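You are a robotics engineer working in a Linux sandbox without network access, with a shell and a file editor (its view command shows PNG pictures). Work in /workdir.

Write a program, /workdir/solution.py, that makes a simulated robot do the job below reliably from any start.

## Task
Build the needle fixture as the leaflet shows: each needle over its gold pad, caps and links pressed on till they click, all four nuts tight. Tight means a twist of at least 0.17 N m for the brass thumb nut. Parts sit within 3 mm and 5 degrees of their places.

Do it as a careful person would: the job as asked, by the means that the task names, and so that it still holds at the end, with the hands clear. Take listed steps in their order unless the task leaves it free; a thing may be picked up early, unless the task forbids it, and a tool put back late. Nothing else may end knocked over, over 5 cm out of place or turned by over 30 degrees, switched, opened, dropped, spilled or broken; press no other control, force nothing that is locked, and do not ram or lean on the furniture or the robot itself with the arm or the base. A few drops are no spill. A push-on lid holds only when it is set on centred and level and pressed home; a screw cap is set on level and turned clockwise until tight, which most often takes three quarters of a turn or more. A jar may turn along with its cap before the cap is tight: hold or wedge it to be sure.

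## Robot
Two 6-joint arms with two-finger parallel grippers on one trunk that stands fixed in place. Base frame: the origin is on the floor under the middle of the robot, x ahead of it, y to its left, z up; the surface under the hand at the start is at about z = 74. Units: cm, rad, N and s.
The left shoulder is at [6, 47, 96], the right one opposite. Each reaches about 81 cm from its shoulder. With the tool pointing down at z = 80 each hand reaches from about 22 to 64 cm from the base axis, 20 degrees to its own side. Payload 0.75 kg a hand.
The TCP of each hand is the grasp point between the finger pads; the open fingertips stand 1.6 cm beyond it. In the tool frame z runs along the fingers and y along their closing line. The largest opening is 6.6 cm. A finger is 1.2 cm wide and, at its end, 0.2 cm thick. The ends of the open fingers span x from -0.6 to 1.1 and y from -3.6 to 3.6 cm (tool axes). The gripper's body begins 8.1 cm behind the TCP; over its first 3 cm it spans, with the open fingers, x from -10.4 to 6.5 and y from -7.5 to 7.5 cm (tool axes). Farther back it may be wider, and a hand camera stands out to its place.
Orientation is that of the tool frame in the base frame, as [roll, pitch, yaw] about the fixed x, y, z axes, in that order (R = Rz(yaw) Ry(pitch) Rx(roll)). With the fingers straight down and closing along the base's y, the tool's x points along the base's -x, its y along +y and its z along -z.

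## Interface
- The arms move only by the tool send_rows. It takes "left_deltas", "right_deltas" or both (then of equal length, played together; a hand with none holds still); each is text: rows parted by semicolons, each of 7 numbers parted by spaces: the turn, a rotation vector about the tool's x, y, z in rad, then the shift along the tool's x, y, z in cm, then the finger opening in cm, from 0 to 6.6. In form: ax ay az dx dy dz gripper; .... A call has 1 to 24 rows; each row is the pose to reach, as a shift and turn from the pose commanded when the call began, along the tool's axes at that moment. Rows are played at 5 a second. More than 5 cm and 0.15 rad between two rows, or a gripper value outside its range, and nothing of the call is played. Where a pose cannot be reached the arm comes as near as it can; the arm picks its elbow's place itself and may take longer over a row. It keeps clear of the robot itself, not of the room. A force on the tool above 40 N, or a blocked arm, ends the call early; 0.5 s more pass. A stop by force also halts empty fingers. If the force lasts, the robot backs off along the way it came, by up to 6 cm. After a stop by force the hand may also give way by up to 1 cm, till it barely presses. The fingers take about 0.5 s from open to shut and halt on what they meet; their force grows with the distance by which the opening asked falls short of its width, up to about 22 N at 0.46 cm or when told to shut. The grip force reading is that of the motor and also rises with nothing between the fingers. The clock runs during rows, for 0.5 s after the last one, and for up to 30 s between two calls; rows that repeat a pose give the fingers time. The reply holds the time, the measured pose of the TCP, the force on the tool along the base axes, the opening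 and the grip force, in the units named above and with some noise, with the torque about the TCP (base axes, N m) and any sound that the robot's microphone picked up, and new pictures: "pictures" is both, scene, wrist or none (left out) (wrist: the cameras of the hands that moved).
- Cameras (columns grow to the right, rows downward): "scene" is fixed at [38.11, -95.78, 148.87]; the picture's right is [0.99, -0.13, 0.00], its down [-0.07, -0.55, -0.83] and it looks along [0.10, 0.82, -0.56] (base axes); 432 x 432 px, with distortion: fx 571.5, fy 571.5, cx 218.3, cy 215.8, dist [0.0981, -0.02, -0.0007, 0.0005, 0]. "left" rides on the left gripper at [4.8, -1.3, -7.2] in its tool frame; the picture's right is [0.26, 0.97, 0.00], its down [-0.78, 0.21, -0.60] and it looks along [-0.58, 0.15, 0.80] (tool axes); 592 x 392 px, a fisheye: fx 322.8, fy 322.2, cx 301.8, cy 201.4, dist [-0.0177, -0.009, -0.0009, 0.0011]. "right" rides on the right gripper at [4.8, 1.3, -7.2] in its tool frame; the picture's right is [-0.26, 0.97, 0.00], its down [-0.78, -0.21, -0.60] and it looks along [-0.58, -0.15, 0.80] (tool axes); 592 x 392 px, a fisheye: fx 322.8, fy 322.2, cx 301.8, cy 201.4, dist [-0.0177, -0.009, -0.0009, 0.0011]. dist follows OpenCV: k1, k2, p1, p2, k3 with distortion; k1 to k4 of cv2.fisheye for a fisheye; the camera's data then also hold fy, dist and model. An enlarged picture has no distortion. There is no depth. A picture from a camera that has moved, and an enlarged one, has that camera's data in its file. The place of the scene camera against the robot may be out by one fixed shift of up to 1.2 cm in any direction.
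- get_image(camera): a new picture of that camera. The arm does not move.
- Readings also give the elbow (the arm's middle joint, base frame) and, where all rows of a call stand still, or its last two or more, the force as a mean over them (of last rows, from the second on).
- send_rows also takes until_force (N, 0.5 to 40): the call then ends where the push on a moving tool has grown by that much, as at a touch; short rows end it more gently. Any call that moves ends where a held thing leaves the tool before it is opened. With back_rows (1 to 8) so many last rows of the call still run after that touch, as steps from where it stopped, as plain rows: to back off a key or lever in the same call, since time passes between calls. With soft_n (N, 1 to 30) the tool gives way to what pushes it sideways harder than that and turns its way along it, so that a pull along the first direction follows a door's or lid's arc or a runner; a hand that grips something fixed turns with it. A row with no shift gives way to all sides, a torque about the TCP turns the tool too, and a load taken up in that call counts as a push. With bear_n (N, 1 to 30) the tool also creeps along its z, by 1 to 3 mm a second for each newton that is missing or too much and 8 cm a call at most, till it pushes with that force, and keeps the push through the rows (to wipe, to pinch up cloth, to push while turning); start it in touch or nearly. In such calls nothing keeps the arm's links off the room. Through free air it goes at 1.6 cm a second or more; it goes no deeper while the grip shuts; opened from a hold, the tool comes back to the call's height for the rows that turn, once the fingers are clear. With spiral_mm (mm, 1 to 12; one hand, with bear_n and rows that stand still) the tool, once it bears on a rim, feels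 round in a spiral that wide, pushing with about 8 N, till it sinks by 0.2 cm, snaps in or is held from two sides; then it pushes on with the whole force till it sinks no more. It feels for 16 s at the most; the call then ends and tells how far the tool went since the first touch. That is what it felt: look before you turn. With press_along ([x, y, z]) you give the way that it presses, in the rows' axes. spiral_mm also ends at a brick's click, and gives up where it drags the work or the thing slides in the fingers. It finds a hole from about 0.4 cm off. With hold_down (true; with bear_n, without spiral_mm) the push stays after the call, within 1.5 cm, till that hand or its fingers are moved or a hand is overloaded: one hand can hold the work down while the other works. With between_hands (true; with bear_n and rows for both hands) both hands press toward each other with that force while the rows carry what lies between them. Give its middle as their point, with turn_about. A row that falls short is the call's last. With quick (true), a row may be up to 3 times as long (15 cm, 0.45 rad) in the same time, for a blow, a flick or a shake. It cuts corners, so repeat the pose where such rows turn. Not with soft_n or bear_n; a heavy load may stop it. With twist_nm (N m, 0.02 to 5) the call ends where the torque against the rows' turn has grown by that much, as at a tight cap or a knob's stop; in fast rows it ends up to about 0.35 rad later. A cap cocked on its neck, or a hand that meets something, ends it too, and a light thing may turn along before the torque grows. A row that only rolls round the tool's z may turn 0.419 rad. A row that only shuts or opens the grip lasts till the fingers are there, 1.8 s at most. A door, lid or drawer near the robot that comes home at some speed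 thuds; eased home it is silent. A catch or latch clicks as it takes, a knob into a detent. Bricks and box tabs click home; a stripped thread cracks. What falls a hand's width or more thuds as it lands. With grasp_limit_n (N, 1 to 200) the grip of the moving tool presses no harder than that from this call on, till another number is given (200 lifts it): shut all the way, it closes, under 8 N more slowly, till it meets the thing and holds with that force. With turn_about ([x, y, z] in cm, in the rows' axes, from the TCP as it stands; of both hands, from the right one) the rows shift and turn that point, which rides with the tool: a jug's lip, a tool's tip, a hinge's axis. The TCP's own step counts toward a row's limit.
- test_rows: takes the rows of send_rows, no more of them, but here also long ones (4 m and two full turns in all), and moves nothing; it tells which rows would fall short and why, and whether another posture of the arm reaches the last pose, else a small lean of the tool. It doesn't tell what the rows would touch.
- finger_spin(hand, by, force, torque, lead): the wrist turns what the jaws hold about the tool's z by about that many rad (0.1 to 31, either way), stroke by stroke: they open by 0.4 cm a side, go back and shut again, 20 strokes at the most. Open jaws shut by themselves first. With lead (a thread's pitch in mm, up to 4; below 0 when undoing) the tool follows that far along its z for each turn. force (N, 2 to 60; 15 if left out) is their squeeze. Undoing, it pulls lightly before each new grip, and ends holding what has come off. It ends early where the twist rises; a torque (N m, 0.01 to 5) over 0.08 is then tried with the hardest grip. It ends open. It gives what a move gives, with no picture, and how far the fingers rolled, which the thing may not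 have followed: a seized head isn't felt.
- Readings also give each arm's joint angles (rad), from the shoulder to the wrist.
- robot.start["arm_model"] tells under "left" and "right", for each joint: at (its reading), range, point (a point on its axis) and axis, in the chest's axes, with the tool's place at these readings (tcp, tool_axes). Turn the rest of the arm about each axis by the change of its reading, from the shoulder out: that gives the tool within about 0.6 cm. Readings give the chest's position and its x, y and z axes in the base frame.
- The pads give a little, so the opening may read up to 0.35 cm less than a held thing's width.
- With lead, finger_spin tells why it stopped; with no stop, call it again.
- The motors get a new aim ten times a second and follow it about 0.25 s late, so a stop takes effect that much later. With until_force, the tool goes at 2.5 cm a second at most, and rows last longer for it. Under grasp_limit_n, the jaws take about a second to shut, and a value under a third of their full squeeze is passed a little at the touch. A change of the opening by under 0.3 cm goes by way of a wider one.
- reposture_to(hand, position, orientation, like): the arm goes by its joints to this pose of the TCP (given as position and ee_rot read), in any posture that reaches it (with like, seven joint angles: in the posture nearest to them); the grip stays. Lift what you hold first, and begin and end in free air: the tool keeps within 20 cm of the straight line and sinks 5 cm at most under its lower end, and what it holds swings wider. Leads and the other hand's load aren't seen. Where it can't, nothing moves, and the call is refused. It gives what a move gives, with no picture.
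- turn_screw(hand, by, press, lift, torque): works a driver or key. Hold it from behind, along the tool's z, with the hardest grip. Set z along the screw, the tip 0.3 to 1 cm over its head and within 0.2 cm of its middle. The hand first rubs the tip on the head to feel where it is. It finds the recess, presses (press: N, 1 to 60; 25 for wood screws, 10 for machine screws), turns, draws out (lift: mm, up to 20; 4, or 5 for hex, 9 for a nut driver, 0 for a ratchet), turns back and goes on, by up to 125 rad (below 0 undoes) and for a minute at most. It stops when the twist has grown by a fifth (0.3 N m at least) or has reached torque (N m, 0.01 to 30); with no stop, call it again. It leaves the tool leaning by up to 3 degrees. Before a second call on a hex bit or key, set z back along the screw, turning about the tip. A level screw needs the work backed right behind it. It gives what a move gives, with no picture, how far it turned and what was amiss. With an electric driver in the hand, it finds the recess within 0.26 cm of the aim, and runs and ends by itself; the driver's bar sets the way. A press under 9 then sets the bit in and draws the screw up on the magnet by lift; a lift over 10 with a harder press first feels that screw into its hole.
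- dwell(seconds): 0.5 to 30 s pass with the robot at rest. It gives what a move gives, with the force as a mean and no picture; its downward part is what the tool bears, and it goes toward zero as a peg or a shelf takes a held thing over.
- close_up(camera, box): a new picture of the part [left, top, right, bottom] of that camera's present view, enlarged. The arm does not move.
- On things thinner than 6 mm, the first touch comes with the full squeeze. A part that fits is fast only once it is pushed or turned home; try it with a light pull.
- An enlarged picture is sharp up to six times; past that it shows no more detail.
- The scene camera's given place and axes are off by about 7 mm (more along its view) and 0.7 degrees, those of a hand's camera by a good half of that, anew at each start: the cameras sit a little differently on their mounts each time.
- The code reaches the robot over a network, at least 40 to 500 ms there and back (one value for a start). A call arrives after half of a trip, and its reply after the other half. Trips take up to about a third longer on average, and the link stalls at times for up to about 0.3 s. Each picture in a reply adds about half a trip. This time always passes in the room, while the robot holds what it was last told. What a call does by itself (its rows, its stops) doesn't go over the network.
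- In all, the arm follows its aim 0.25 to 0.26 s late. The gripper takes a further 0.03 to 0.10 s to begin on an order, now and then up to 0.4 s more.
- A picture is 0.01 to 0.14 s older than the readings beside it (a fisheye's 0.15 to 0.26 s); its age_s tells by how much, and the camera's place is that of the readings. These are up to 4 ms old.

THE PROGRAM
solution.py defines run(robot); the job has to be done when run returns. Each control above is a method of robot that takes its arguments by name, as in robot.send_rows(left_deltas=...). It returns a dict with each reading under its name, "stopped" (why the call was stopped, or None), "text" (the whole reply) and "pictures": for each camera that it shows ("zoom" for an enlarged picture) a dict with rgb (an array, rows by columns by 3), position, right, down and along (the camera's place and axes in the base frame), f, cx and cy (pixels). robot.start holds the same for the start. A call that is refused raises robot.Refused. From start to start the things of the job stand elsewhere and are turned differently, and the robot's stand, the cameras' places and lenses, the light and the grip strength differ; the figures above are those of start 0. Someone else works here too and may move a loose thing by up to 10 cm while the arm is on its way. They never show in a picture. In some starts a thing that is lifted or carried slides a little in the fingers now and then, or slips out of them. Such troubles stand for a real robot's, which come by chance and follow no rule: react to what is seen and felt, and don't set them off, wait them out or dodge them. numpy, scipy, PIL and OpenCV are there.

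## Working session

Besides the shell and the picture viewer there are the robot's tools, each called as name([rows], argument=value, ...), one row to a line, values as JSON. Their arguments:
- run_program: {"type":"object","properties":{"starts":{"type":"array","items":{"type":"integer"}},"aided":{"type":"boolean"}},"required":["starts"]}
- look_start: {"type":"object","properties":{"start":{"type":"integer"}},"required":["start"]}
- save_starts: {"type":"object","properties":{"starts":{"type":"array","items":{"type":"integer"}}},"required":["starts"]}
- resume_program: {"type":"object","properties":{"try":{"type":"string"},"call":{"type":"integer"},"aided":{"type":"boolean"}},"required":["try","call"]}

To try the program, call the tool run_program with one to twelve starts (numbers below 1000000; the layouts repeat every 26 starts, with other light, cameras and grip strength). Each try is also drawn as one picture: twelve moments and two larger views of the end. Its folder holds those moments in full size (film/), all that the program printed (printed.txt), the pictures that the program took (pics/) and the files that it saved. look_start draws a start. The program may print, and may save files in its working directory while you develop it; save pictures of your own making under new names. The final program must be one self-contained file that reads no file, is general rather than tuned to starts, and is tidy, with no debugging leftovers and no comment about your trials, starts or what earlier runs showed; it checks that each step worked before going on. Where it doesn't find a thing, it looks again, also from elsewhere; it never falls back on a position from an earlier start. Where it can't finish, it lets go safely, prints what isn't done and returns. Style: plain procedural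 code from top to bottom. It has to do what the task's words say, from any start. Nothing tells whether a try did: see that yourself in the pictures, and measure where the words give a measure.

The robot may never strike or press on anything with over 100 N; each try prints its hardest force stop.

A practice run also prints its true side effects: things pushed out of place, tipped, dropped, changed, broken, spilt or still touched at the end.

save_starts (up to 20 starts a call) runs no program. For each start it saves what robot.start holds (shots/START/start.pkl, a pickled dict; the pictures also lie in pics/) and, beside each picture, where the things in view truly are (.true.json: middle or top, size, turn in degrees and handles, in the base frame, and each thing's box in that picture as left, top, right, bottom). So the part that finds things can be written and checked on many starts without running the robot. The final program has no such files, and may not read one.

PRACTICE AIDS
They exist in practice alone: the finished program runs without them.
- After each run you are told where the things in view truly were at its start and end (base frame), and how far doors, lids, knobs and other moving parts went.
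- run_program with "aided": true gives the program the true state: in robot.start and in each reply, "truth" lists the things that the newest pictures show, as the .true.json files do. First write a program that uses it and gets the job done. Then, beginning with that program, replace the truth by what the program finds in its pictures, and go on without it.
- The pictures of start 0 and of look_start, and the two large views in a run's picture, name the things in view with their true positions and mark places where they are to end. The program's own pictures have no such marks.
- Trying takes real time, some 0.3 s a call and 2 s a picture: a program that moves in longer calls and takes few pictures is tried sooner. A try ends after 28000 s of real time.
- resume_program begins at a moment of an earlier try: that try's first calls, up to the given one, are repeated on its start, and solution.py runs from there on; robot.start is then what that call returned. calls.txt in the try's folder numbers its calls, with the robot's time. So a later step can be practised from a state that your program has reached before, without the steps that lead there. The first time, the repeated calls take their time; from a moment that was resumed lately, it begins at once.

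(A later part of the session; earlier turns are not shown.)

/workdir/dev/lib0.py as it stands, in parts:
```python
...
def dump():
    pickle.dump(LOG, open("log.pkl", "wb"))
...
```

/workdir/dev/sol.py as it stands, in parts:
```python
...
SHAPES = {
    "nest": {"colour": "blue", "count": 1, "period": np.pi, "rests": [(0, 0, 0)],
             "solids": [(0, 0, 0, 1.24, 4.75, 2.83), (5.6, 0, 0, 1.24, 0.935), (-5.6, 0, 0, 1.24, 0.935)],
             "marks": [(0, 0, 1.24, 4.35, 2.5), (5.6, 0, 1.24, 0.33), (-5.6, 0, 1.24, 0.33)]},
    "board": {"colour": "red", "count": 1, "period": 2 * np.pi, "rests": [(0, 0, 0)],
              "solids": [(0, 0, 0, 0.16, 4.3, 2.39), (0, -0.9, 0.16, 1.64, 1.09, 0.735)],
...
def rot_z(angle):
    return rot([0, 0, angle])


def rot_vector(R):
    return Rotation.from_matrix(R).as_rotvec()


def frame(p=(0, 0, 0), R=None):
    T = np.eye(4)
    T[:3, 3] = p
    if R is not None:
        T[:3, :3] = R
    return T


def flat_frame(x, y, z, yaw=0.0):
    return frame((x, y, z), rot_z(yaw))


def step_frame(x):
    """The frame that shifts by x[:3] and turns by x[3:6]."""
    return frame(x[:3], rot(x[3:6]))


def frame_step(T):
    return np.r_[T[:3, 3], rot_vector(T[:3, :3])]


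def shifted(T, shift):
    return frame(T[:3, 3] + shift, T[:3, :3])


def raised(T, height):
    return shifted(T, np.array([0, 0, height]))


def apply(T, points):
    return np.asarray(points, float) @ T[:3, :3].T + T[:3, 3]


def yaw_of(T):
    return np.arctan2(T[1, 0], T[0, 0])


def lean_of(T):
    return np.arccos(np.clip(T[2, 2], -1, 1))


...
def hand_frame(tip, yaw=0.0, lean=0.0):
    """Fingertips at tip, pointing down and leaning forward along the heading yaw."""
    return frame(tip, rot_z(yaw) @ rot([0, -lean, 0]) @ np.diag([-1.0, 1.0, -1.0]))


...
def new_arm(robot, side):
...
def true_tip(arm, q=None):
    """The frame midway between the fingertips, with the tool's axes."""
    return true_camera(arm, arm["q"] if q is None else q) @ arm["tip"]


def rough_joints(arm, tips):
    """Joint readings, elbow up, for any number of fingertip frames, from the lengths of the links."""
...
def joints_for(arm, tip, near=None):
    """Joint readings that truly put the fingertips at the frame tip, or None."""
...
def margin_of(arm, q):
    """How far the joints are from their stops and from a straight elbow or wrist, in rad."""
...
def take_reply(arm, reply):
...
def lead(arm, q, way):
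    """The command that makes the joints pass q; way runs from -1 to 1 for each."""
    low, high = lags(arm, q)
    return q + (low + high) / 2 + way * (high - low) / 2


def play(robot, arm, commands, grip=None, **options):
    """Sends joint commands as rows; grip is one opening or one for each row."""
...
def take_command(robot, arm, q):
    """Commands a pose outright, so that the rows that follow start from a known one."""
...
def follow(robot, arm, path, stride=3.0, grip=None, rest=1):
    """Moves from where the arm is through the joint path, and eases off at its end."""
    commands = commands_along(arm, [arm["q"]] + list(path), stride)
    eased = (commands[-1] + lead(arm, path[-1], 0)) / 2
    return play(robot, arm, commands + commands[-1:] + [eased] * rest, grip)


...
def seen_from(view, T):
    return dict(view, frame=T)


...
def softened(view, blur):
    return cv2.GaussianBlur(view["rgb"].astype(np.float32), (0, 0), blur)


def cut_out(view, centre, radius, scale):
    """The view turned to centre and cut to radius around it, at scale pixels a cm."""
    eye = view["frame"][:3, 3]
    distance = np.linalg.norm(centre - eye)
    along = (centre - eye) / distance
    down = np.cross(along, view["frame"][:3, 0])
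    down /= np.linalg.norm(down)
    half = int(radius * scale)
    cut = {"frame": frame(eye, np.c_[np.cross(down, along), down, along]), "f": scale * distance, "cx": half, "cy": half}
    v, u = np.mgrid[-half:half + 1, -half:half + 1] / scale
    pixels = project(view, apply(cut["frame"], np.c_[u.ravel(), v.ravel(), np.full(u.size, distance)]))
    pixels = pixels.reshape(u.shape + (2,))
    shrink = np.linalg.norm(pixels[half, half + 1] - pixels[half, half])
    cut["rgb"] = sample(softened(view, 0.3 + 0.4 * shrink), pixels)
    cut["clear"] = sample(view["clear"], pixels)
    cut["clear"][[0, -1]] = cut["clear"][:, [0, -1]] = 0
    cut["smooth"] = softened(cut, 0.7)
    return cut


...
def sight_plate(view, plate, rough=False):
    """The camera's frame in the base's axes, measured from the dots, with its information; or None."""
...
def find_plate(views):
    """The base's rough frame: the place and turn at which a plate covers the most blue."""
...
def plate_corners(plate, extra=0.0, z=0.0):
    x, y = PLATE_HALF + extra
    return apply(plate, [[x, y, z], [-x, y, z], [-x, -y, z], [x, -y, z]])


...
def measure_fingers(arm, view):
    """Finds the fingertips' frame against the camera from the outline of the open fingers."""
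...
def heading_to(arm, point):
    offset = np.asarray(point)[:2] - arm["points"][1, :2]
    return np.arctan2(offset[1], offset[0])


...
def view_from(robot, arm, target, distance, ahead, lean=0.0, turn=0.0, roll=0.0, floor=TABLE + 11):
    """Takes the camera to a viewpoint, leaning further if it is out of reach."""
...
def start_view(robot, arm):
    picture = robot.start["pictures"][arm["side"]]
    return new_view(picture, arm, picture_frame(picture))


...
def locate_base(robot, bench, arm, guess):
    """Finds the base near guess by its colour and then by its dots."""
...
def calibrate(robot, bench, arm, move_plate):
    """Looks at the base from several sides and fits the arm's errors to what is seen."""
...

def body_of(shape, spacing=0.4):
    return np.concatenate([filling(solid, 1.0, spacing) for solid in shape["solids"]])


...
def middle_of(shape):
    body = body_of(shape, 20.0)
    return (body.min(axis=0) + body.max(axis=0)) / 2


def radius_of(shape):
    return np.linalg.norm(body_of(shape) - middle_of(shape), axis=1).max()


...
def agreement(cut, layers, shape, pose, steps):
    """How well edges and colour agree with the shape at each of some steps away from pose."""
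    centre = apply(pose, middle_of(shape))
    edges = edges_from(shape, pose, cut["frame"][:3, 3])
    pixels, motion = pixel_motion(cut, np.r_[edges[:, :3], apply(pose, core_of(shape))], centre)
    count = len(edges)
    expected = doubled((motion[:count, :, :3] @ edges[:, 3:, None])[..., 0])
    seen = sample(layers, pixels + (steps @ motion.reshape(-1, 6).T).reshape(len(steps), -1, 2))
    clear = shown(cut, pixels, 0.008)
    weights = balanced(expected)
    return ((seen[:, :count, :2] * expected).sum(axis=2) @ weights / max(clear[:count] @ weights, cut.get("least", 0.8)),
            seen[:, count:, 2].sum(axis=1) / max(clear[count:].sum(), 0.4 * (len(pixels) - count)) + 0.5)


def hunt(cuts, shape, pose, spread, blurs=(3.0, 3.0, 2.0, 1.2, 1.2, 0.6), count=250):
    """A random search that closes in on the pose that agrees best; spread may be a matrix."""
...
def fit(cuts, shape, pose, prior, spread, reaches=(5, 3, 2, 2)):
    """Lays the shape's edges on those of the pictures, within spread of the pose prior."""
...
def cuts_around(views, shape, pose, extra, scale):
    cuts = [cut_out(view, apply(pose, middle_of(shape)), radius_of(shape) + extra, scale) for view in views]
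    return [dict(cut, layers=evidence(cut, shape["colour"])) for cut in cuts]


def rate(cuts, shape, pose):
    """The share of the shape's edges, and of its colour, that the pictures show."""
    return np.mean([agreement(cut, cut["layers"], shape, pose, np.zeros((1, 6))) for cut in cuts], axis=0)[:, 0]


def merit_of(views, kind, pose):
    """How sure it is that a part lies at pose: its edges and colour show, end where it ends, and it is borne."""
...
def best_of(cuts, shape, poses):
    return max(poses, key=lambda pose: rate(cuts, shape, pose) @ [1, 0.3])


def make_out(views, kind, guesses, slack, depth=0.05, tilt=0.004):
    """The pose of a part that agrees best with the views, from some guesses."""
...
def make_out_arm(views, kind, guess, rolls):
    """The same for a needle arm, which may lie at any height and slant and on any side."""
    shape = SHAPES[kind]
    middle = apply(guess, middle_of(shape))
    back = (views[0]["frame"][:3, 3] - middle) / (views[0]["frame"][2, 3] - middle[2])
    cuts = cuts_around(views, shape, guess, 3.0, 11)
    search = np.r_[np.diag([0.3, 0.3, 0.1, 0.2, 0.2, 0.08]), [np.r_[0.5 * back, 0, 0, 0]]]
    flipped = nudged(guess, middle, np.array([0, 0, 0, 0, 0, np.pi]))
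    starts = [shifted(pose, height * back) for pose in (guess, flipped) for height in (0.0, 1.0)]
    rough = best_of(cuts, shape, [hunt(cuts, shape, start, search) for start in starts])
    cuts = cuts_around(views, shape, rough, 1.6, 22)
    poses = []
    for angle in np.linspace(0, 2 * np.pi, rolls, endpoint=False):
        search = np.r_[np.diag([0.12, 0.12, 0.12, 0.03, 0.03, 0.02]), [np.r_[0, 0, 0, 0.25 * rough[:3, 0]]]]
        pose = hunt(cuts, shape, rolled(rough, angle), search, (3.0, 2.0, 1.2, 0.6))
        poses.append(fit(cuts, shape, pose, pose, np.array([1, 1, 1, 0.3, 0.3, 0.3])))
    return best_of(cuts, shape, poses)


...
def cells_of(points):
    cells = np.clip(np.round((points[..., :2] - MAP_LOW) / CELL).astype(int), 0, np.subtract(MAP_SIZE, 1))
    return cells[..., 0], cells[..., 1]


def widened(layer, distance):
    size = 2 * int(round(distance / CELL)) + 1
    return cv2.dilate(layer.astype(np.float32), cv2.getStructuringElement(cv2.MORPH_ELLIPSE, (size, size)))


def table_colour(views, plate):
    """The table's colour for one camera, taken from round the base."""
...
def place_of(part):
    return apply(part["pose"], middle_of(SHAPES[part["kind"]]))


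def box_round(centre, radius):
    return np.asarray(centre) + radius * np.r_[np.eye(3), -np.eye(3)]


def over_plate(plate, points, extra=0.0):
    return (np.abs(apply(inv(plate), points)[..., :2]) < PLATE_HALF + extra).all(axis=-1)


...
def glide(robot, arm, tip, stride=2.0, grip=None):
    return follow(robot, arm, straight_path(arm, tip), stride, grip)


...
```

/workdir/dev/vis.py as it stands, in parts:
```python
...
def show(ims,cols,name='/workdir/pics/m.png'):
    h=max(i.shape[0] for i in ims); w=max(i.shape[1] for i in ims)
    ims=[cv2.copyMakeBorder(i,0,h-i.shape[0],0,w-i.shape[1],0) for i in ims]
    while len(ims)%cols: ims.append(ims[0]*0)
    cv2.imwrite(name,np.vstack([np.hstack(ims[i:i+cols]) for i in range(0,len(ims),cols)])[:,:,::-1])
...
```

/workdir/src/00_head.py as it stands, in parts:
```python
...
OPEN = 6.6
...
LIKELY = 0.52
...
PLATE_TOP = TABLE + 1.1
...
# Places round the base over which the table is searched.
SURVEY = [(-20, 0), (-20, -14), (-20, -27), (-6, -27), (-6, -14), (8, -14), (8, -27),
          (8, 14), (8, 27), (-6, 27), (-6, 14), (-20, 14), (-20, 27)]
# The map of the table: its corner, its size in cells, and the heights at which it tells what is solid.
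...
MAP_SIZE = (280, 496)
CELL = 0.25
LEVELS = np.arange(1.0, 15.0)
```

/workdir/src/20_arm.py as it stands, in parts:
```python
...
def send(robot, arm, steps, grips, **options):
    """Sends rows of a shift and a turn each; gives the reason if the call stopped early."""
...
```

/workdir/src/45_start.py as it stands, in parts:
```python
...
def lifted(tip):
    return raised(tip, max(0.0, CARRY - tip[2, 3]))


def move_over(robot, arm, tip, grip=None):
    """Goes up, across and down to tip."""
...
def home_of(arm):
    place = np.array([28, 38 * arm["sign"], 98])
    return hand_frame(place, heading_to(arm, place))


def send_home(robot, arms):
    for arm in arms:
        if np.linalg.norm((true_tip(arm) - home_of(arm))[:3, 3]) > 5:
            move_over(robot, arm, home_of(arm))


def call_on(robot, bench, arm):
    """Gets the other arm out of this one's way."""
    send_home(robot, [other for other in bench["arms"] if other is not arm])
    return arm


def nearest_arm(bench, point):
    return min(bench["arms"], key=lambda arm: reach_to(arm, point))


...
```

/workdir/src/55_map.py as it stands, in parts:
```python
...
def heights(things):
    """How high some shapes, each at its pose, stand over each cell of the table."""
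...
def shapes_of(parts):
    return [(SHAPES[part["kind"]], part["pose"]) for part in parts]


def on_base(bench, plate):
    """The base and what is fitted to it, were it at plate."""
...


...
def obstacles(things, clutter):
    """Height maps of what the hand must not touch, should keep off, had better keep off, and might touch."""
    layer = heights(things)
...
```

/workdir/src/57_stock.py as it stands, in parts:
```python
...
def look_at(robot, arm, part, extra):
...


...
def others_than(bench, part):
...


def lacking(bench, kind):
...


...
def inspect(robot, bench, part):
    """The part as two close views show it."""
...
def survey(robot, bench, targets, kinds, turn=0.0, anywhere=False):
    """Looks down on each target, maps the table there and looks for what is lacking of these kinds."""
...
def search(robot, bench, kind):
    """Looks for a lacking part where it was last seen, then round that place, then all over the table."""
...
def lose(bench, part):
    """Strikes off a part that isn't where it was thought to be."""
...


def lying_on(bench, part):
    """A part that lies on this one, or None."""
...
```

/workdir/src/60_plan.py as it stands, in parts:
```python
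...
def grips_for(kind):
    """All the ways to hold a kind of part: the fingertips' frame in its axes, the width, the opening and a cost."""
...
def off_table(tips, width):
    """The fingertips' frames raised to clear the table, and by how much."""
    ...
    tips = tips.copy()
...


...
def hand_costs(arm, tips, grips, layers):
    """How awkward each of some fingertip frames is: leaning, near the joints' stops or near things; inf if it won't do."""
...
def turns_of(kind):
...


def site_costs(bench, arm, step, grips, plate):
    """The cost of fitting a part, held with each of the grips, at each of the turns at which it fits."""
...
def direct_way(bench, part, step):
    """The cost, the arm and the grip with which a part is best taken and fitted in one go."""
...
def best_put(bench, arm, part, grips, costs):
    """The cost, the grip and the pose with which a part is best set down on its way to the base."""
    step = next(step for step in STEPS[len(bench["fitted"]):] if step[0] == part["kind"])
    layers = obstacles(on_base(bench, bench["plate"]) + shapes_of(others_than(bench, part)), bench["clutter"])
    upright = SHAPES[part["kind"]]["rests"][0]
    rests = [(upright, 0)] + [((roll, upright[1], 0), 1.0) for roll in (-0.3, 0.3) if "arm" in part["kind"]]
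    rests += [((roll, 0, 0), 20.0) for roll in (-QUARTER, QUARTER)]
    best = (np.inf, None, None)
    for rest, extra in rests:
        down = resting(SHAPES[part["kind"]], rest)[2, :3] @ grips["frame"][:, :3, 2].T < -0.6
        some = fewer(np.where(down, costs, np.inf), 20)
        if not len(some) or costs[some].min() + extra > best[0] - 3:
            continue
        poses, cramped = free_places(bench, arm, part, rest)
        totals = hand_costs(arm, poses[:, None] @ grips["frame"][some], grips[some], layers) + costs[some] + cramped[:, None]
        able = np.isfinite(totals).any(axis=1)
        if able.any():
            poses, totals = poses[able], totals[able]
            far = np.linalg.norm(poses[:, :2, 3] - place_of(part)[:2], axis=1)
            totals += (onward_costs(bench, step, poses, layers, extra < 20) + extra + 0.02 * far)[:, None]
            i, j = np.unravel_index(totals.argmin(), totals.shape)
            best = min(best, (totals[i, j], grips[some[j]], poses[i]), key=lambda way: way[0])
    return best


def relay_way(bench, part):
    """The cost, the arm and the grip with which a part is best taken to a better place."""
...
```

```bash
cd /workdir; rm src/60_hand.py; sed -i 's/((roll, 0, 0), 20.0)/((roll, 0, 0), 40.0)/' src/60_plan.py
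python3 - <<'E'
p='/workdir/src/30_camera.py'; s=open(p).read()
s=s.replace('''    cut["smooth"] = softened(cut, 0.7)
    return cut''','''    return dict(cut, smooth=softened(cut, 0.7), least=view.get("least", 0.8))''')
open(p,'w').write(s)
p='/workdir/src/50_shapes.py'; s=open(p).read()
s=s.replace('cut.get("least", 0.8)','cut["least"]')
s=s.replace('''def body_of(shape, spacing=0.4):''','''def body_of(shape, spacing=0.4):''')
s=s.replace('''    return best_of(cuts, shape, poses)
''','''    return max(poses, key=lambda pose: rate(cuts, shape, pose) @ [1, 0.3] + 0.02 * pose[2, 2])
''')
open(p,'w').write(s)
p='/workdir/src/00_head.py'; s=open(p).read()
s=s.replace('''SURVEY = [(-20, 0), (-20, -14), (-20, -27), (-6, -27), (-6, -14), (8, -14), (8, -27),
          (8, 14), (8, 27), (-6, 27), (-6, 14), (-20, 14), (-20, 27)]''','''SURVEY = [(-6, 14), (8, 14), (8, 27), (-6, 27), (-20, 27), (-20, 14),
          (-20, 0), (-20, -14), (-20, -27), (-6, -27), (8, -27), (8, -14), (-6, -14)]''')
open(p,'w').write(s)
E
cat > src/70_carry.py <<'E'


# ---------------------------------------------------------------- taking and setting down

def backed(tip, distance):
    return tip @ frame((0, 0, -distance))


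def miss_of(arm, tip):
    return (tip - true_tip(arm))[:3, 3]


def set_grip(robot, arm, opening):
    """Opens or shuts the fingers gently, with the arm at rest."""
    near = max(opening, arm["width"] - 2.4, 0.0)
    grips = np.linspace(arm["width"], near, int(abs(near - arm["width"]) / 0.6) + 2)[1:].tolist() + [opening]
    if send(robot, arm, np.zeros((len(grips), 6)), np.clip(grips, 0, OPEN)):
        raise RuntimeError("the fingers were stopped")


def vantage(arm, tip, back, shift):
    """A place behind tip from which the camera sees what lies there."""
    places = [tip @ frame((share * shift, 0, -back)) for share in (1, 0.5, 0)]
    return next((place for place in places if margin_of(arm, joints_for(arm, place)) > -0.05), places[-1])


def holding(arm):
    return arm["held"] is not None and arm["width"] > max(0.15, arm["held"]["grip"]["width"] - 0.7)


def held_part(arm):
    return dict(arm["held"], pose=true_tip(arm) @ arm["held"]["pose"])


def held_grips(arm):
    grips = np.array([arm["held"]["grip"]])
    grips["frame"] = inv(arm["held"]["pose"])
    return grips


def close_on(robot, arm, tip, grip):
    """Comes down along the fingers to tip and shuts them; backs off and tells if that went wrong."""
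    glide(robot, arm, backed(tip, 1.8), grip=grip["opening"])
    glide(robot, arm, shifted(tip, miss_of(arm, backed(tip, 1.8)) * [0.5, 0.5, 0]), 0.5)
    note("  at grip", (miss_of(arm, tip) @ tip[:3, :3]).round(2))  #D
    if miss_of(arm, tip) @ tip[:3, 2] < 0.45:
        set_grip(robot, arm, 0.0)
        note("  shut %.2f of %.2f" % (arm["width"], grip["width"]))  #D
        if max(0.15, grip["width"] - 0.55) < arm["width"] < grip["width"] + 0.35:
            return True
        set_grip(robot, arm, grip["opening"])
    glide(robot, arm, backed(true_tip(arm), 4.0))
    return False


def let_go(robot, arm, opening):
    arm["held"] = None
    set_grip(robot, arm, opening)
    glide(robot, arm, backed(true_tip(arm), 3.0), 1.0)


def take(robot, bench, arm, part, grip):
    """Looks at a part from over it, grips it and lifts it."""
    kind, shape, planned = part["kind"], SHAPES[part["kind"]], part["pose"] @ grip["frame"]
    TAG[0] = "take " + kind  #D
    note("take", kind, arm["side"], place_of(part).round(1), "lean %.0f" % np.degrees(np.pi - lean_of(planned)), "w %.2f cost %.1f" % (grip["width"], grip["cost"]))  #D
    call_on(robot, bench, arm)
    behind = apply(inv(grip["frame"]), body_of(shape))[:, 0].max()
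    move_over(robot, arm, vantage(arm, planned, 8.0, max(0.0, behind - 2.5)), OPEN)
    view = dict(look_at(robot, arm, part, 1.8), least=0.6)
    loose = "arm" in kind or over_plate(bench["plate"], place_of(part))
    guesses = [shifted(part["pose"], [x, y, 0]) for x, y in ((0, 0), (0.7, 0), (-0.7, 0), (0, 0.7), (0, -0.7))]
    pose = make_out([view], kind, guesses, 0.3, *((0.1, 0.02) if loose else ()))
    merit = merit_of([view], kind, pose)
    LOG[view["n"]]["fit"] = (kind, pose)  #D
    note("  seen #%d %.2f" % (view["n"], merit), (place_of(dict(part, pose=pose)) - place_of(part)).round(2), np.degrees(rot_vector(pose[:3, :3] @ part["pose"][:3, :3].T)).round(1))  #D
    if merit < LIKELY - 0.04:
        lose(bench, part)
        raise RuntimeError("the %s isn't where it was" % kind)
    part["pose"] = pose
    tip = off_table((pose @ grip["frame"])[None], np.array([grip["width"]]))[0][0]
    glide(robot, arm, backed(tip, 6.0))
    if not close_on(robot, arm, tip, grip):
        part["failed"] = part.get("failed", []) + [tip]
        if len(part["failed"]) % 2 == 0:
            lose(bench, part)
        raise RuntimeError("the fingers didn't get hold of the %s" % kind)
    held = inv(true_tip(arm)) @ pose
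    held[1, 3] = inv(grip["frame"])[1, 3]
    arm["held"] = {"kind": kind, "pose": held, "grip": grip}
    bench["parts"] = others_than(bench, part)
    glide(robot, arm, raised(true_tip(arm), 2.5), 1.0)
    if not holding(arm):
        raise RuntimeError("the %s slipped out" % kind)


def check_held(arm, view):
    """Measures where the held part sits in the fingers; gives the share of its edges that show."""
    if not holding(arm):
        raise RuntimeError("the %s slipped out" % arm["held"]["kind"])
    shape, before = SHAPES[arm["held"]["kind"]], arm["held"]["pose"]
    own = dict(seen_from(view, inv(arm["tip"])), least=0.25)
    cuts = cuts_around([own], shape, before, 1.0, np.clip(110 / radius_of(shape), 20, 45))
    lever = apply(before, middle_of(shape)) - [0, 0, -0.5]
    about_pads = np.r_[np.eye(6)[:3], np.c_[np.cross(np.eye(3), lever), np.eye(3)]]
    turn = 0.05 if shape["period"] else 1e-3
    poses = []
    for slide, spread in ((0.0, [0.1, 0.06, 0.04, 0.015, 0.02, turn]), (0.3, [0.25, 0.06, 0.3, 0.02, 0.12, turn])):
        spread = np.array(spread)
        rough = hunt(cuts, shape, shifted(before, [0, 0, slide]), spread[:, None] * about_pads)
        poses.append(fit(cuts, shape, rough, rough, spread * [2, 2, 1, 1, 1, 1]))
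    shares = [rate(cuts, shape, pose)[0] for pose in poses]
    best = int(shares[1] > shares[0] + 0.06)
    LOG[view["n"]]["fit"] = (arm["held"]["kind"], view["frame"] @ arm["tip"] @ poses[best])  #D
    note("  in hand #%d %.2f %.2f w %.2f" % (view["n"], *shares, arm["width"]), *[np.r_[(pose - before)[:3, 3].round(2), np.degrees(rot_vector(pose[:3, :3] @ before[:3, :3].T)).round(1)] for pose in poses])  #D
    if shares[best] > 0.35:
        arm["held"]["pose"] = poses[best]
    return shares[best]


def set_down(robot, bench, arm):
    """Sets what the arm holds on a free place of the table."""
    kind, grip = arm["held"]["kind"], arm["held"]["grip"]
    TAG[0] = "put " + kind  #D
    cost, _, pose = best_put(bench, arm, held_part(arm), held_grips(arm), np.zeros(1))
    if pose is None:
        raise RuntimeError("no room to set the %s down" % kind)
    note("put", kind, pose[:3, 3].round(1), "lean %.0f cost %.1f" % (np.degrees(lean_of(pose)), cost))  #D
    move_over(robot, arm, raised(pose @ inv(arm["held"]["pose"]), 3.0))
    check_held(arm, look_at(robot, arm, held_part(arm), 1.0))
    tip = pose @ inv(arm["held"]["pose"])
    glide(robot, arm, raised(tip, -0.05), 0.5)
    note("  down", miss_of(arm, tip).round(2))  #D
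    if miss_of(arm, tip)[2] < -0.8:
        bench["reserved"] = bench["reserved"] | (heights(shapes_of([held_part(arm)])) > 0)
        raise RuntimeError("something lies where the %s was to go" % kind)
    part = {"kind": kind, "pose": shifted(pose, -miss_of(arm, tip) * [1, 1, 0])}
    bench["parts"].append(part)
    let_go(robot, arm, grip["opening"])
    if abs(grip["frame"][2, 1]) > 0.1 and "arm" in kind:
        part.update(inspect(robot, bench, part))
        note("  lies %.2f lean %.0f" % (part["merit"], np.degrees(lean_of(part["pose"]))))  #D


def free_hands(robot, bench):
    """Sets down what a hand still holds, or notes where it was lost."""
    for arm in bench["arms"]:
        if arm["held"] and not holding(arm):
            set_grip(robot, arm, 0.0)
        if holding(arm):
            set_down(robot, bench, arm)
        elif arm["held"]:
            lose(bench, held_part(arm))
            arm["held"] = None


def relay(robot, bench, part):
    """Takes a part to a place from which it is easier to go on."""
    part = lying_on(bench, part) or part
    cost, arm, grip = relay_way(bench, part)
    note("relay cost %.1f" % cost)  #D
    if grip is None:
        lose(bench, part)
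        raise RuntimeError("no way to move the %s" % part["kind"])
    take(robot, bench, arm, part, grip)
    set_down(robot, bench, arm)
E
cat > src/75_fit.py <<'E'


# ---------------------------------------------------------------- fitting a part

def sight_base(robot, bench, arm, around):
    """A view of the base round a point, and the base's frame as that view shows it."""
    for radius, rough in ((5.5, False), (11.0, False), (11.0, True)):
        if not rough:
            view = look(robot, arm, box_round(around, radius))
        sight = sight_plate(view, bench["plate"], rough)
        if sight is not None:
            seen = view["frame"] @ inv(sight["frame"])
            note("  dots #%d %d" % (view["n"], sight["count"]), (apply(seen @ inv(bench["plate"]), around) - around).round(2), np.degrees(rot_vector(seen[:3, :3] @ bench["plate"][:3, :3].T)).round(1))  #D
            if lean_of(seen) < 0.06:
                bench["plate"] = bench["planned plate"] = flat_frame(seen[0, 3], seen[1, 3], PLATE_TOP, yaw_of(seen))
                return view, seen
    bench["base lost"] = True
    raise RuntimeError("the base isn't where it was")


def aim_at(robot, bench, arm, goal):
    """Sees the base and the held part in one picture; gives the fingertips' frame with the part at its goal."""
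    view, seen = sight_base(robot, bench, arm, place_of(held_part(arm)))
    if check_held(arm, view) < 0.35:
        raise RuntimeError("the %s sits askew in the fingers" % arm["held"]["kind"])
    return seen @ goal @ inv(arm["held"]["pose"])


def settle(robot, arm, tip, offset):
    """Comes down on tip in stages, each making up for the miss of the last; gives the offset that it takes."""
    for _ in range(2):
        glide(robot, arm, raised(shifted(tip, offset), 1.0))
        for height in (0.5, 0.0):
            glide(robot, arm, raised(shifted(tip, offset), height), 0.5)
            miss = miss_of(arm, tip) * [1, 1, 0]
            note("    settle", miss_of(arm, raised(tip, height)).round(2))  #D
            offset = np.clip(offset + 0.5 * miss, -0.4, 0.4)
        if np.linalg.norm(miss) < 0.1:
            break
    return offset


def wiggle(robot, arm, tip, size, turn):
    """Feels round tip in a spiral, pressing lightly."""
    path = []
    for t in np.linspace(0, 1, 21)[1:]:
        shift = size * np.sqrt(t) * np.array([np.cos(15 * t), np.sin(15 * t), 0]) * (t < 1)
        path.append(joints_for(arm, frame(tip[:3, 3] + shift, rot_z(turn * np.sin(3 * np.pi * t)) @ tip[:3, :3]), arm["q"]))
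    follow(robot, arm, path)


def sink_to(robot, arm, tip, offset, height, feel):
    """Lowers the held part to a height over its goal, feeling round if asked; tells whether it got there."""
    glide(robot, arm, raised(shifted(tip, offset), height), 0.4)
    note("    sink to %.2f" % height, (-miss_of(arm, tip)).round(2), st(arm))  #D
    if -miss_of(arm, tip)[2] > height + 0.3 and feel:
        wiggle(robot, arm, raised(shifted(tip, offset), height), 0.3, 0.035 * (SHAPES[arm["held"]["kind"]]["period"] > 0))
        note("    wiggled", (-miss_of(arm, tip)).round(2), st(arm))  #D
    return -miss_of(arm, tip)[2] < height + 0.3


def press(robot, arm, tip):
    """Presses harder and harder till the part clicks."""
    start = shifted(true_tip(arm), miss_of(arm, tip) * [0, 0, 1])
    for depth in (0.6, 1.1, 1.6, 2.1, 2.6, 3.0):
        if not arm["clicked"]:
            play(robot, arm, [lead(arm, joints_for(arm, raised(start, -depth), arm["q"]), 0)] * 2)
            note("    press", depth, (-miss_of(arm, tip)).round(2), st(arm))  #D
    glide(robot, arm, true_tip(arm))
    return arm["clicked"]


def push_home(robot, arm, step, tip, offset, feel):
    """Takes the held part from over its place down into it; tells whether it went in."""
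    kind, _, entry = step
    arm["clicked"] = False
    if kind == "nut":
        return sink_to(robot, arm, tip, offset, 0.45, False) or -miss_of(arm, tip)[2] < 0.9
    if kind == "board":
        sink_to(robot, arm, tip, offset, -0.2, False)
        wiggle(robot, arm, raised(shifted(tip, offset), -0.3), 0.25, 0.03)
        note("    wiggled", (-miss_of(arm, tip)).round(2), st(arm))  #D
        return -miss_of(arm, tip)[2] < 0.2
    if not sink_to(robot, arm, tip, offset, entry - 0.6, feel):
        return False
    offset = (offset - miss_of(arm, tip) * [1, 1, 0]) / 2
    if kind == "cap" or "link" in kind:
        sink_to(robot, arm, tip, offset, -0.1, False)
        return press(robot, arm, tip)
    if "arm" in kind and not sink_to(robot, arm, tip, offset, 0.3, True):
        return False
    return sink_to(robot, arm, tip, offset, -0.05, True)


def insert(robot, bench, arm, step):
    """Puts the held part in its place, and leaves the fingers on it."""
    kind, goal, entry = step
    TAG[0] = "fit " + kind  #D
    costs = site_costs(bench, arm, step, held_grips(arm), bench["plate"])[:, 0]
    if not np.isfinite(costs.min()):
        raise RuntimeError("the %s can't be fitted as it is held" % kind)
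    goal = flat_frame(*goal) @ turns_of(kind)[costs.argmin()]
    move_over(robot, arm, lifted(bench["plate"] @ goal @ inv(arm["held"]["pose"])))
    tip, offset, pushes = aim_at(robot, bench, arm, goal), np.zeros(3), 0
    for attempt in range(6):
        offset = settle(robot, arm, raised(tip, entry + 0.45), offset)
        tip = aim_at(robot, bench, arm, goal)
        note("  off", (-miss_of(arm, tip)).round(2))  #D
        if np.linalg.norm(miss_of(arm, tip)[:2]) < 0.12 + 0.03 * attempt:
            if push_home(robot, arm, step, tip, offset, pushes > 0):
                return tip
            pushes += 1
            glide(robot, arm, raised(true_tip(arm), entry + 1.0 + miss_of(arm, tip)[2]), 1.0)
    raise RuntimeError("the %s won't go in" % kind)


def roll_to(robot, arm, angle, grip, stride=0.41, **options):
    """Sets the grip, then rolls the wrist alone; gives the reason if that stopped early."""
    by = angle + arm["sign"] * arm["q"][5]
    count = int(abs(by) / stride) + 1
    steps = [np.r_[0, 0, 0, 0, 0, by * min(1, i / count)] for i in range(count + 2)]
    return send(robot, arm, steps, [grip] * len(steps), **options)


def grip_nut(robot, arm, point):
    """Brings the wrist's axis over a stud, the fingertips level with point, and shuts the fingers."""
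    wrist = inv(step_frame(arm["errors"][6:12]) @ arm["mount"] @ arm["tip"])
    tip = hand_frame(point, yaw_of(true_tip(arm)) + np.pi) @ frame(wrist[:3, 2] * wrist[2, 3] / wrist[2, 2] - wrist[:3, 3])
    note("    regrip", (-miss_of(arm, tip)).round(2))  #D
    if np.linalg.norm(miss_of(arm, tip) * [1, 1, 0.7]) > 0.2:
        glide(robot, arm, tip, 0.5)
        note("        ->", (-miss_of(arm, tip)).round(2))  #D
    play(robot, arm, [lead(arm, joints_for(arm, tip, arm["q"]), 0)] * 3, 0.0)
    return arm["width"] > 1.7


def screw_down(robot, arm, point):
    """Turns the nut in the fingers down stroke by stroke, the last one slowly; tells whether it came tight."""
    slow = False
    for _ in range(18):
        stopped = roll_to(robot, arm, 2.75, 0.0, *([0.1] if slow else []), twist_nm=NUT_TWIST if slow else 0.1)
        note("    stroke slow %d q5 %.2f z %.2f" % (slow, arm["q"][5], true_tip(arm)[2, 3] - point[2]), st(arm))  #D
        met = "torque" in (stopped or "")
        if slow and met:
            return True
        slow = met
        roll_to(robot, arm, 0.65 if slow else -2.75, 3.3)
        if not grip_nut(robot, arm, point):
            return False
    return False


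def in_place(robot, bench, arm, step):
    """Looks whether a part sits where it belongs."""
    kind, goal, _ = step
    TAG[0] = "check " + kind  #D
    glide(robot, arm, vantage(arm, true_tip(arm), 3.5, 4.0))
    set_grip(robot, arm, OPEN)
    part = {"kind": kind, "pose": bench["plate"] @ flat_frame(*goal)}
    view, seen = sight_base(robot, bench, arm, place_of(part))
    view["least"] = 0.5
    pose = make_out([view], kind, [seen @ flat_frame(*goal)], 0.15)
    off, merit = frame_step(inv(seen @ flat_frame(*goal)) @ pose), merit_of([view], kind, pose)
    LOG[view["n"]]["fit"] = (kind, pose)  #D
    note("  check #%d %.2f" % (view["n"], merit), off[:3].round(2), np.degrees(off[3:]).round(1), truth_of(robot, kind))  #D
    return merit > 0.35 and np.linalg.norm(off[:2]) < 0.25 and abs(off[5]) < 0.07


def fit_next(robot, bench):
    """Takes the leaflet's next part and fits it, or brings it to where that can be done."""
    step = kind, goal, _ = STEPS[len(bench["fitted"])]
    parts = [part for part in bench["parts"] if part["kind"] == kind]
    if not parts:
        if not search(robot, bench, kind):
            raise LookupError("no %s is to be found" % kind)
        return
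    cost, arm, grip, part = min([direct_way(bench, part, step) + (part,) for part in parts], key=lambda way: way[0])
    note("direct %s %.1f" % (kind, cost))  #D
    if cost > 11 or lying_on(bench, part):
        relay(robot, bench, part)
        return
    take(robot, bench, arm, part, grip)
    tip = insert(robot, bench, arm, step)
    stud = apply(tip @ arm["held"]["pose"], [0, 0, 0.5])
    bench["last seen"][kind], arm["held"] = stud, None
    try:
        fast = kind != "nut" or screw_down(robot, arm, stud)
    finally:
        let_go(robot, arm, min(grip["opening"], grip["width"] + 1.2))
    if not (in_place(robot, bench, arm, step) and fast):
        raise RuntimeError("the %s isn't in place" % kind)
    bench["fitted"].append({"kind": kind, "goal": flat_frame(*goal)})
    note("FITTED", kind)  #D
E
cat > src/80_drag.py <<'E'


# ---------------------------------------------------------------- bringing the base into reach

def upright_reach(arm, toward):
    """How far from its shoulder the arm can turn a nut."""
    heading, radii = heading_to(arm, toward), np.arange(45, 65, 0.1)
    tips = np.tile(hand_frame((0, 0, PLATE_TOP + 4.3), heading), (len(radii), 1, 1))
    tips[:, :2, 3] = arm["points"][1, :2] + radii[:, None] * [np.cos(heading), np.sin(heading)]
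    return radii[margin_of(arm, rough_joints(arm, tips)) > 0.06].max()


def out_of_reach(bench, plate):
    """By how much the worst of the base's places lies beyond the better arm's reach."""
    places = apply(plate, [(*at, 0) for at in STUDS + PINS + SOCKETS])[:, :2]
    return np.min([np.linalg.norm(places - arm["points"][1, :2], axis=1) - upright_reach(arm, plate[:3, 3])
                   for arm in bench["arms"]], axis=0).max()


def dragged(plate, handle, shift):
    """The base's frame once a point of it is drawn on by a small shift; the rest trails behind."""
    at = apply(plate, handle)
    lever = (at - plate[:3, 3]) / np.linalg.norm(handle)
    return frame(at + shift, rot_z(np.cross(lever, shift)[2] / 18)) @ frame(-at) @ plate


def swept_by(plates):
    swept = np.zeros(MAP_SIZE, np.uint8)
    for plate in plates:
        cv2.fillConvexPoly(swept, np.transpose(cells_of(plate_corners(plate))[::-1]).astype(np.int32), 1)
    return swept > 0


def handle_costs(bench, arm, handle, plates, layers):
    grips = grips_for("socket")
    tips = np.array([flat_frame(*apply(plate, handle)) @ grips["frame"] for plate in (plates[0], plates[-1])])
    costs = hand_costs(arm, tips[0], grips, layers) + grips["cost"]
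    return np.where(margin_of(arm, rough_joints(arm, tips[1])) > 0.1, costs, np.inf)


def plan_drag(bench):
    """The best straight pull on a corner socket: its cost, the arm, the socket and the base's frames on the way."""
    room = cv2.distanceTransform(bench["free"].astype(np.uint8), cv2.DIST_L2, 5) * CELL
    footprints = [heights(shapes_of([part])) > 0 for part in bench["parts"]]
    layers = obstacles(on_base(bench, bench["plate"]), bench["clutter"])
    ways = [(np.inf, None, None, None)]
    for arm, angle in product(bench["arms"], np.radians(np.arange(-10, 100, 4))):
        handle, plates = np.array([*SOCKETS[0 if arm["sign"] > 0 else -1], 0]), [bench["plate"]]
        while len(plates) < 36 and out_of_reach(bench, plates[-1]) > -0.7:
            plates.append(dragged(plates[-1], handle, np.array([-np.cos(angle), arm["sign"] * np.sin(angle), 0])))
        if len(plates) < 36:
            fresh = swept_by(plates) & ~swept_by(plates[:1])
            near = widened(fresh, 1.0) > 0
            cost = (0.15 * len(plates) + sum((near & footprint).any() for footprint in footprints)
                    + 4 * max(0.0, 1.5 - room[fresh].min()) + 2 * CELL ** 2 * (room[fresh] == 0).sum())
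            ways.append((cost + handle_costs(bench, arm, handle, plates, layers).min(), arm, handle, plates))
    return min(ways, key=lambda way: way[0])


def find_base(robot, bench, arm, guess):
    """Finds the base anew, near guess first."""
    TAG[0] = "base"  #D
    call_on(robot, bench, arm)
    if not any(locate_base(robot, bench, arm, guess + shift) for shift in ([0, 0, 0], [0, -15, 0], [0, 15, 0])):
        raise LookupError("the base is not to be found")
    bench.update({"planned plate": bench["plate"], "base lost": False})


def bring_base(robot, bench):
    """Clears one part out of the base's way or, once the way is clear, draws the base into reach."""
    cost, arm, handle, plates = plan_drag(bench)
    if arm is None:
        raise LookupError("the base can't be brought into reach")
    bench["planned plate"], bench["reserved"] = plates[-1], widened(swept_by(plates), 1.0) > 0
    in_way = [part for part in bench["parts"] if (bench["reserved"] & (heights(shapes_of([part])) > 0)).any()]
    note("drag plan %.1f" % cost, arm["side"], len(plates), plates[-1][:2, 3].round(1), "%.0f" % np.degrees(yaw_of(plates[-1])), [part["kind"] for part in in_way])  #D
    if in_way:
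        relay(robot, bench, max(in_way, key=lambda part: radius_of(SHAPES[part["kind"]])))
        return
    TAG[0] = "drag"  #D
    costs = handle_costs(bench, arm, handle, plates, obstacles(on_base(bench, plates[0]) + shapes_of(bench["parts"]), bench["clutter"]))
    grip, start = grips_for("socket")[costs.argmin()], apply(plates[0], handle)
    call_on(robot, bench, arm)
    move_over(robot, arm, vantage(arm, flat_frame(*start) @ grip["frame"], 8.0, 0.0), OPEN)
    _, seen = sight_base(robot, bench, arm, apply(plates[0], handle * [0.6, 0.7, 0]))
    if np.linalg.norm(apply(seen, handle) - start) > 1.5:
        return
    if not close_on(robot, arm, flat_frame(*apply(seen, handle)) @ grip["frame"], grip):
        raise RuntimeError("the fingers didn't get hold of the base")
    gripped, pull = true_tip(arm), apply(plates[-1], handle) - start
    bench["base lost"] = True
    try:
        for lag in (0.0, 1.0):
            glide(robot, arm, shifted(gripped, pull + lag * miss_of(arm, shifted(gripped, pull)) * [1, 1, 0]), 0.7)
            note("  dragged", miss_of(arm, shifted(gripped, pull)).round(2), st(arm))  #D
        glide(robot, arm, true_tip(arm))
    finally:
        bench["plate"] = shifted(plates[-1], -miss_of(arm, shifted(gripped, pull)) * [1, 1, 0])
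        bench["reserved"] = np.zeros(MAP_SIZE, bool)
        let_go(robot, arm, grip["opening"])
    find_base(robot, bench, arm, bench["plate"][:3, 3])
    calibrate(robot, bench, arm, True, 3)
    note("base at", bench["plate"][:2, 3].round(1), "%.0f" % np.degrees(yaw_of(bench["plate"])), "out %.1f" % out_of_reach(bench, bench["plate"]))  #D
E
cat > src/90_run.py <<'E'


# ---------------------------------------------------------------- the job

def get_ready(robot, bench):
    """Measures the fingers and the arms, finds the base and takes stock of the parts."""
    arms = bench["arms"]
    measured = [measure_fingers(arm, start_view(robot, arm)) for arm in arms]
    plate = find_plate([start_view(robot, arm) for arm in arms])
    for arm in arms:
        take_command(robot, arm, joints_for(arm, home_of(arm)))
    ahead = np.array([50.0, 0.0, PLATE_TOP]) if plate is None else plate[:3, 3]
    for arm, done in zip(arms, measured):
        for turn in (0.0, 0.4, -0.4):
            if not done and view_from(robot, call_on(robot, bench, arm), ahead + [-8, 16 * arm["sign"], 0], 22, 0.4, 0, turn):
                done = measure_fingers(arm, look(robot, arm))
                note("fingers again", done)  #D
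    find_base(robot, bench, arms[0], ahead)
    for arm in arms:
        views = calibrate(robot, bench, call_on(robot, bench, arm), arm is arms[0], 7)
        note("calibrated", arm["side"], len(views), bench["plate"][:2, 3].round(1))  #D
        if len(views) < 3:
            raise LookupError("the %s camera doesn't make out the base" % arm["side"])
        arm["table"] = table_colour(views, bench["plate"])
    bench["first plate"] = bench["plate"].copy()
    survey(robot, bench, apply(bench["plate"], np.c_[SURVEY, np.zeros(len(SURVEY))]), SHAPES)
    note("stock", *["%s:%.2f" % (part["kind"].replace(" ", "_"), part["merit"]) for part in bench["parts"]])  #D
    for kind in SHAPES:
        if lacking(bench, kind):
            search(robot, bench, kind)
    snapshot(bench)  #D


def build(robot, bench):
    """Goes through the leaflet, trying again after each mishap as long as there is progress."""
    idle = 0
    while len(bench["fitted"]) < len(STEPS) and idle < (12 if bench["fitted"] else 32):
        done = len(bench["fitted"])
        try:
            free_hands(robot, bench)
            if bench["base lost"]:
                find_base(robot, bench, nearest_arm(bench, bench["plate"][:3, 3]), bench["plate"][:3, 3])
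            elif out_of_reach(bench, bench["plate"]) > (0.6 if done else 0.0):
                bring_base(robot, bench)
            else:
                fit_next(robot, bench)
        except (RuntimeError, robot.Refused) as trouble:
            print("Trying again:", trouble)
            note("TROUBLE", trouble)  #D
        idle = 0 if len(bench["fitted"]) > done else idle + 1


def stand_clear(robot, bench):
    """Lets go of whatever is held and takes both hands away."""
    for _ in range(3):
        try:
            free_hands(robot, bench)
            send_home(robot, bench["arms"])
            return
        except (RuntimeError, robot.Refused) as trouble:
            print("Trying again:", trouble)


def run(robot):
    cv2.setNumThreads(1)
    bench = {
        "arms": [new_arm(robot, side) for side in ("right", "left")],
        "parts": [], "fitted": [], "last seen": {},
        "free": np.zeros(MAP_SIZE, bool), "reserved": np.zeros(MAP_SIZE, bool),
        "solid": np.ones((len(LEVELS), MAP_SIZE[0] // 2, MAP_SIZE[1] // 2), bool),
    }
    BENCH.append(bench)  #D
    for arm in bench["arms"]:
        take_reply(arm, robot.start)
    try:
        get_ready(robot, bench)
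        build(robot, bench)
    except (LookupError, RuntimeError, robot.Refused) as trouble:
        print("Stopped:", trouble)
        note("STOPPED", traceback.format_exc())  #D
    stand_clear(robot, bench)
    left = [kind for kind, _, _ in STEPS[len(bench["fitted"]):]]
    print("Not fitted: " + ", ".join(left) if left else "The fixture is built.")
E
cat > dev/hook.py <<'E'


import pickle, time, traceback, copy
np.set_printoptions(precision=2, suppress=True, linewidth=250)
LOG = []
TAG = [""]
TIMES = {}
NOTES = []
BENCH = []
SPY = []
SNAP = {}
T0 = time.time()
class Spy:
    def __init__(self, robot):
        self._r = robot; self.start = robot.start; self.Refused = robot.Refused; self.last = robot.start; self.calls = 0
    def __getattr__(self, name):
        f = getattr(self._r, name)
        def g(**k):
            if time.time() - T0 > LIMIT[0]: raise TimeoutError("time")
            t = time.time(); r = f(**k); self.last = r; self.calls += 1
            e = TIMES.setdefault(name, [0, 0.0]); e[0] += 1; e[1] += time.time() - t
            for l in r["text"].split("\n"):
                if l.startswith("heard"): note("   ", l)
            return r
        return g
LIMIT = [4500]
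def note(*a):
    NOTES.append("%4d %4d " % (SPY[0].calls if SPY else 0, time.time() - T0) + " ".join(str(x) for x in a))
_look = look
def look(robot, arm, *a, **k):
    view = _look(robot, arm, *a, **k)
    rec = {x: y for x, y in view.items() if x not in ("smooth", "rgb", "clear")}
    rec.update(jpg=cv2.imencode(".jpg", view["rgb"][:, :, ::-1], [cv2.IMWRITE_JPEG_QUALITY, 93])[1], side=arm["side"], tag=TAG[0], n=len(LOG),
               truth=robot.last.get("truth"), call=robot.calls, held=copy.deepcopy(arm["held"]), plate=np.array(BENCH[0].get("plate", np.eye(4))))
    view["n"] = len(LOG)
    LOG.append(rec)
    return view
_look_down = look_down
def look_down(robot, arm, target, turn=0.0):
    view = _look_down(robot, arm, target, turn)
    if view is not None: LOG[-1]["target"] = target
    return view
NAME={'board nest':'nest','red test board':'board','steel pillar':'pillar','white retaining cap':'cap','brass thumb nut':'nut'}
def kind_of(n): return NAME.get(n,n.replace('needle ','').replace('supply ',''))
def truth_of(robot, kind):
    th = robot.last.get("truth") or []
    b = [t for t in th if t["name"] == "fixture base"]
    if not b: return ""
    P = inv(flat_frame(b[0]["centre"][0], b[0]["centre"][1], 75.1, np.radians(b[0]["yaw"] + 90)))
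    out = [apply(P, t["centre"]).round(2) for t in th if kind_of(t["name"]) == kind]
    return "truth " + " ".join(str(c) for c in out if abs(c[0]) < 9 and abs(c[1]) < 11)
def st(arm):
    r = arm["reply"]; s = arm["side"]
    return "w %.2f F %s Mz %.2f %s" % (arm["width"], np.array(r[s + "_contact_force"]).round(0), r[s + "_moment"][2], (r["stopped"] or "")[:60])
def plain(bench):
    return copy.deepcopy(dict(bench, arms=[{k: v for k, v in a.items() if k != "reply"} for a in bench["arms"]]))
def snapshot(bench):
    SNAP["ready"] = plain(bench)
_run = run
def run(robot):
    robot = Spy(robot); SPY.append(robot)
    try:
        _run(robot)
    except Exception:
        note("CRASH", traceback.format_exc()); print("CRASH", traceback.format_exc()[-400:])
    print({n: np.round(e).tolist() for n, e in TIMES.items()}, "cpu", round(time.process_time()), "wall", round(time.time() - T0))
    open("notes.txt", "w").write("\n".join(NOTES) + "\n")
    pickle.dump(dict(views=LOG, bench=plain(BENCH[0]), snap=SNAP, truth=robot.start.get("truth")), open("log.pkl", "wb"))
E
cat > dev/build.sh <<'E'
#!/bin/bash
# usage: build.sh [final | dev files]
cd /workdir
cat src/*.py dev/hook.py > dev/sol.py
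if [ "$1" = final ]; then cat src/*.py | grep -v '#D$' > solution.py; else cat src/*.py dev/hook.py $(for f in "$@"; do echo dev/$f; done) > solution.py; fi
python3 -m py_compile solution.py && python3 -m pyflakes solution.py 2>/dev/null; wc -l solution.py
E
dev/build.sh
```

```text
2235 solution.py
```

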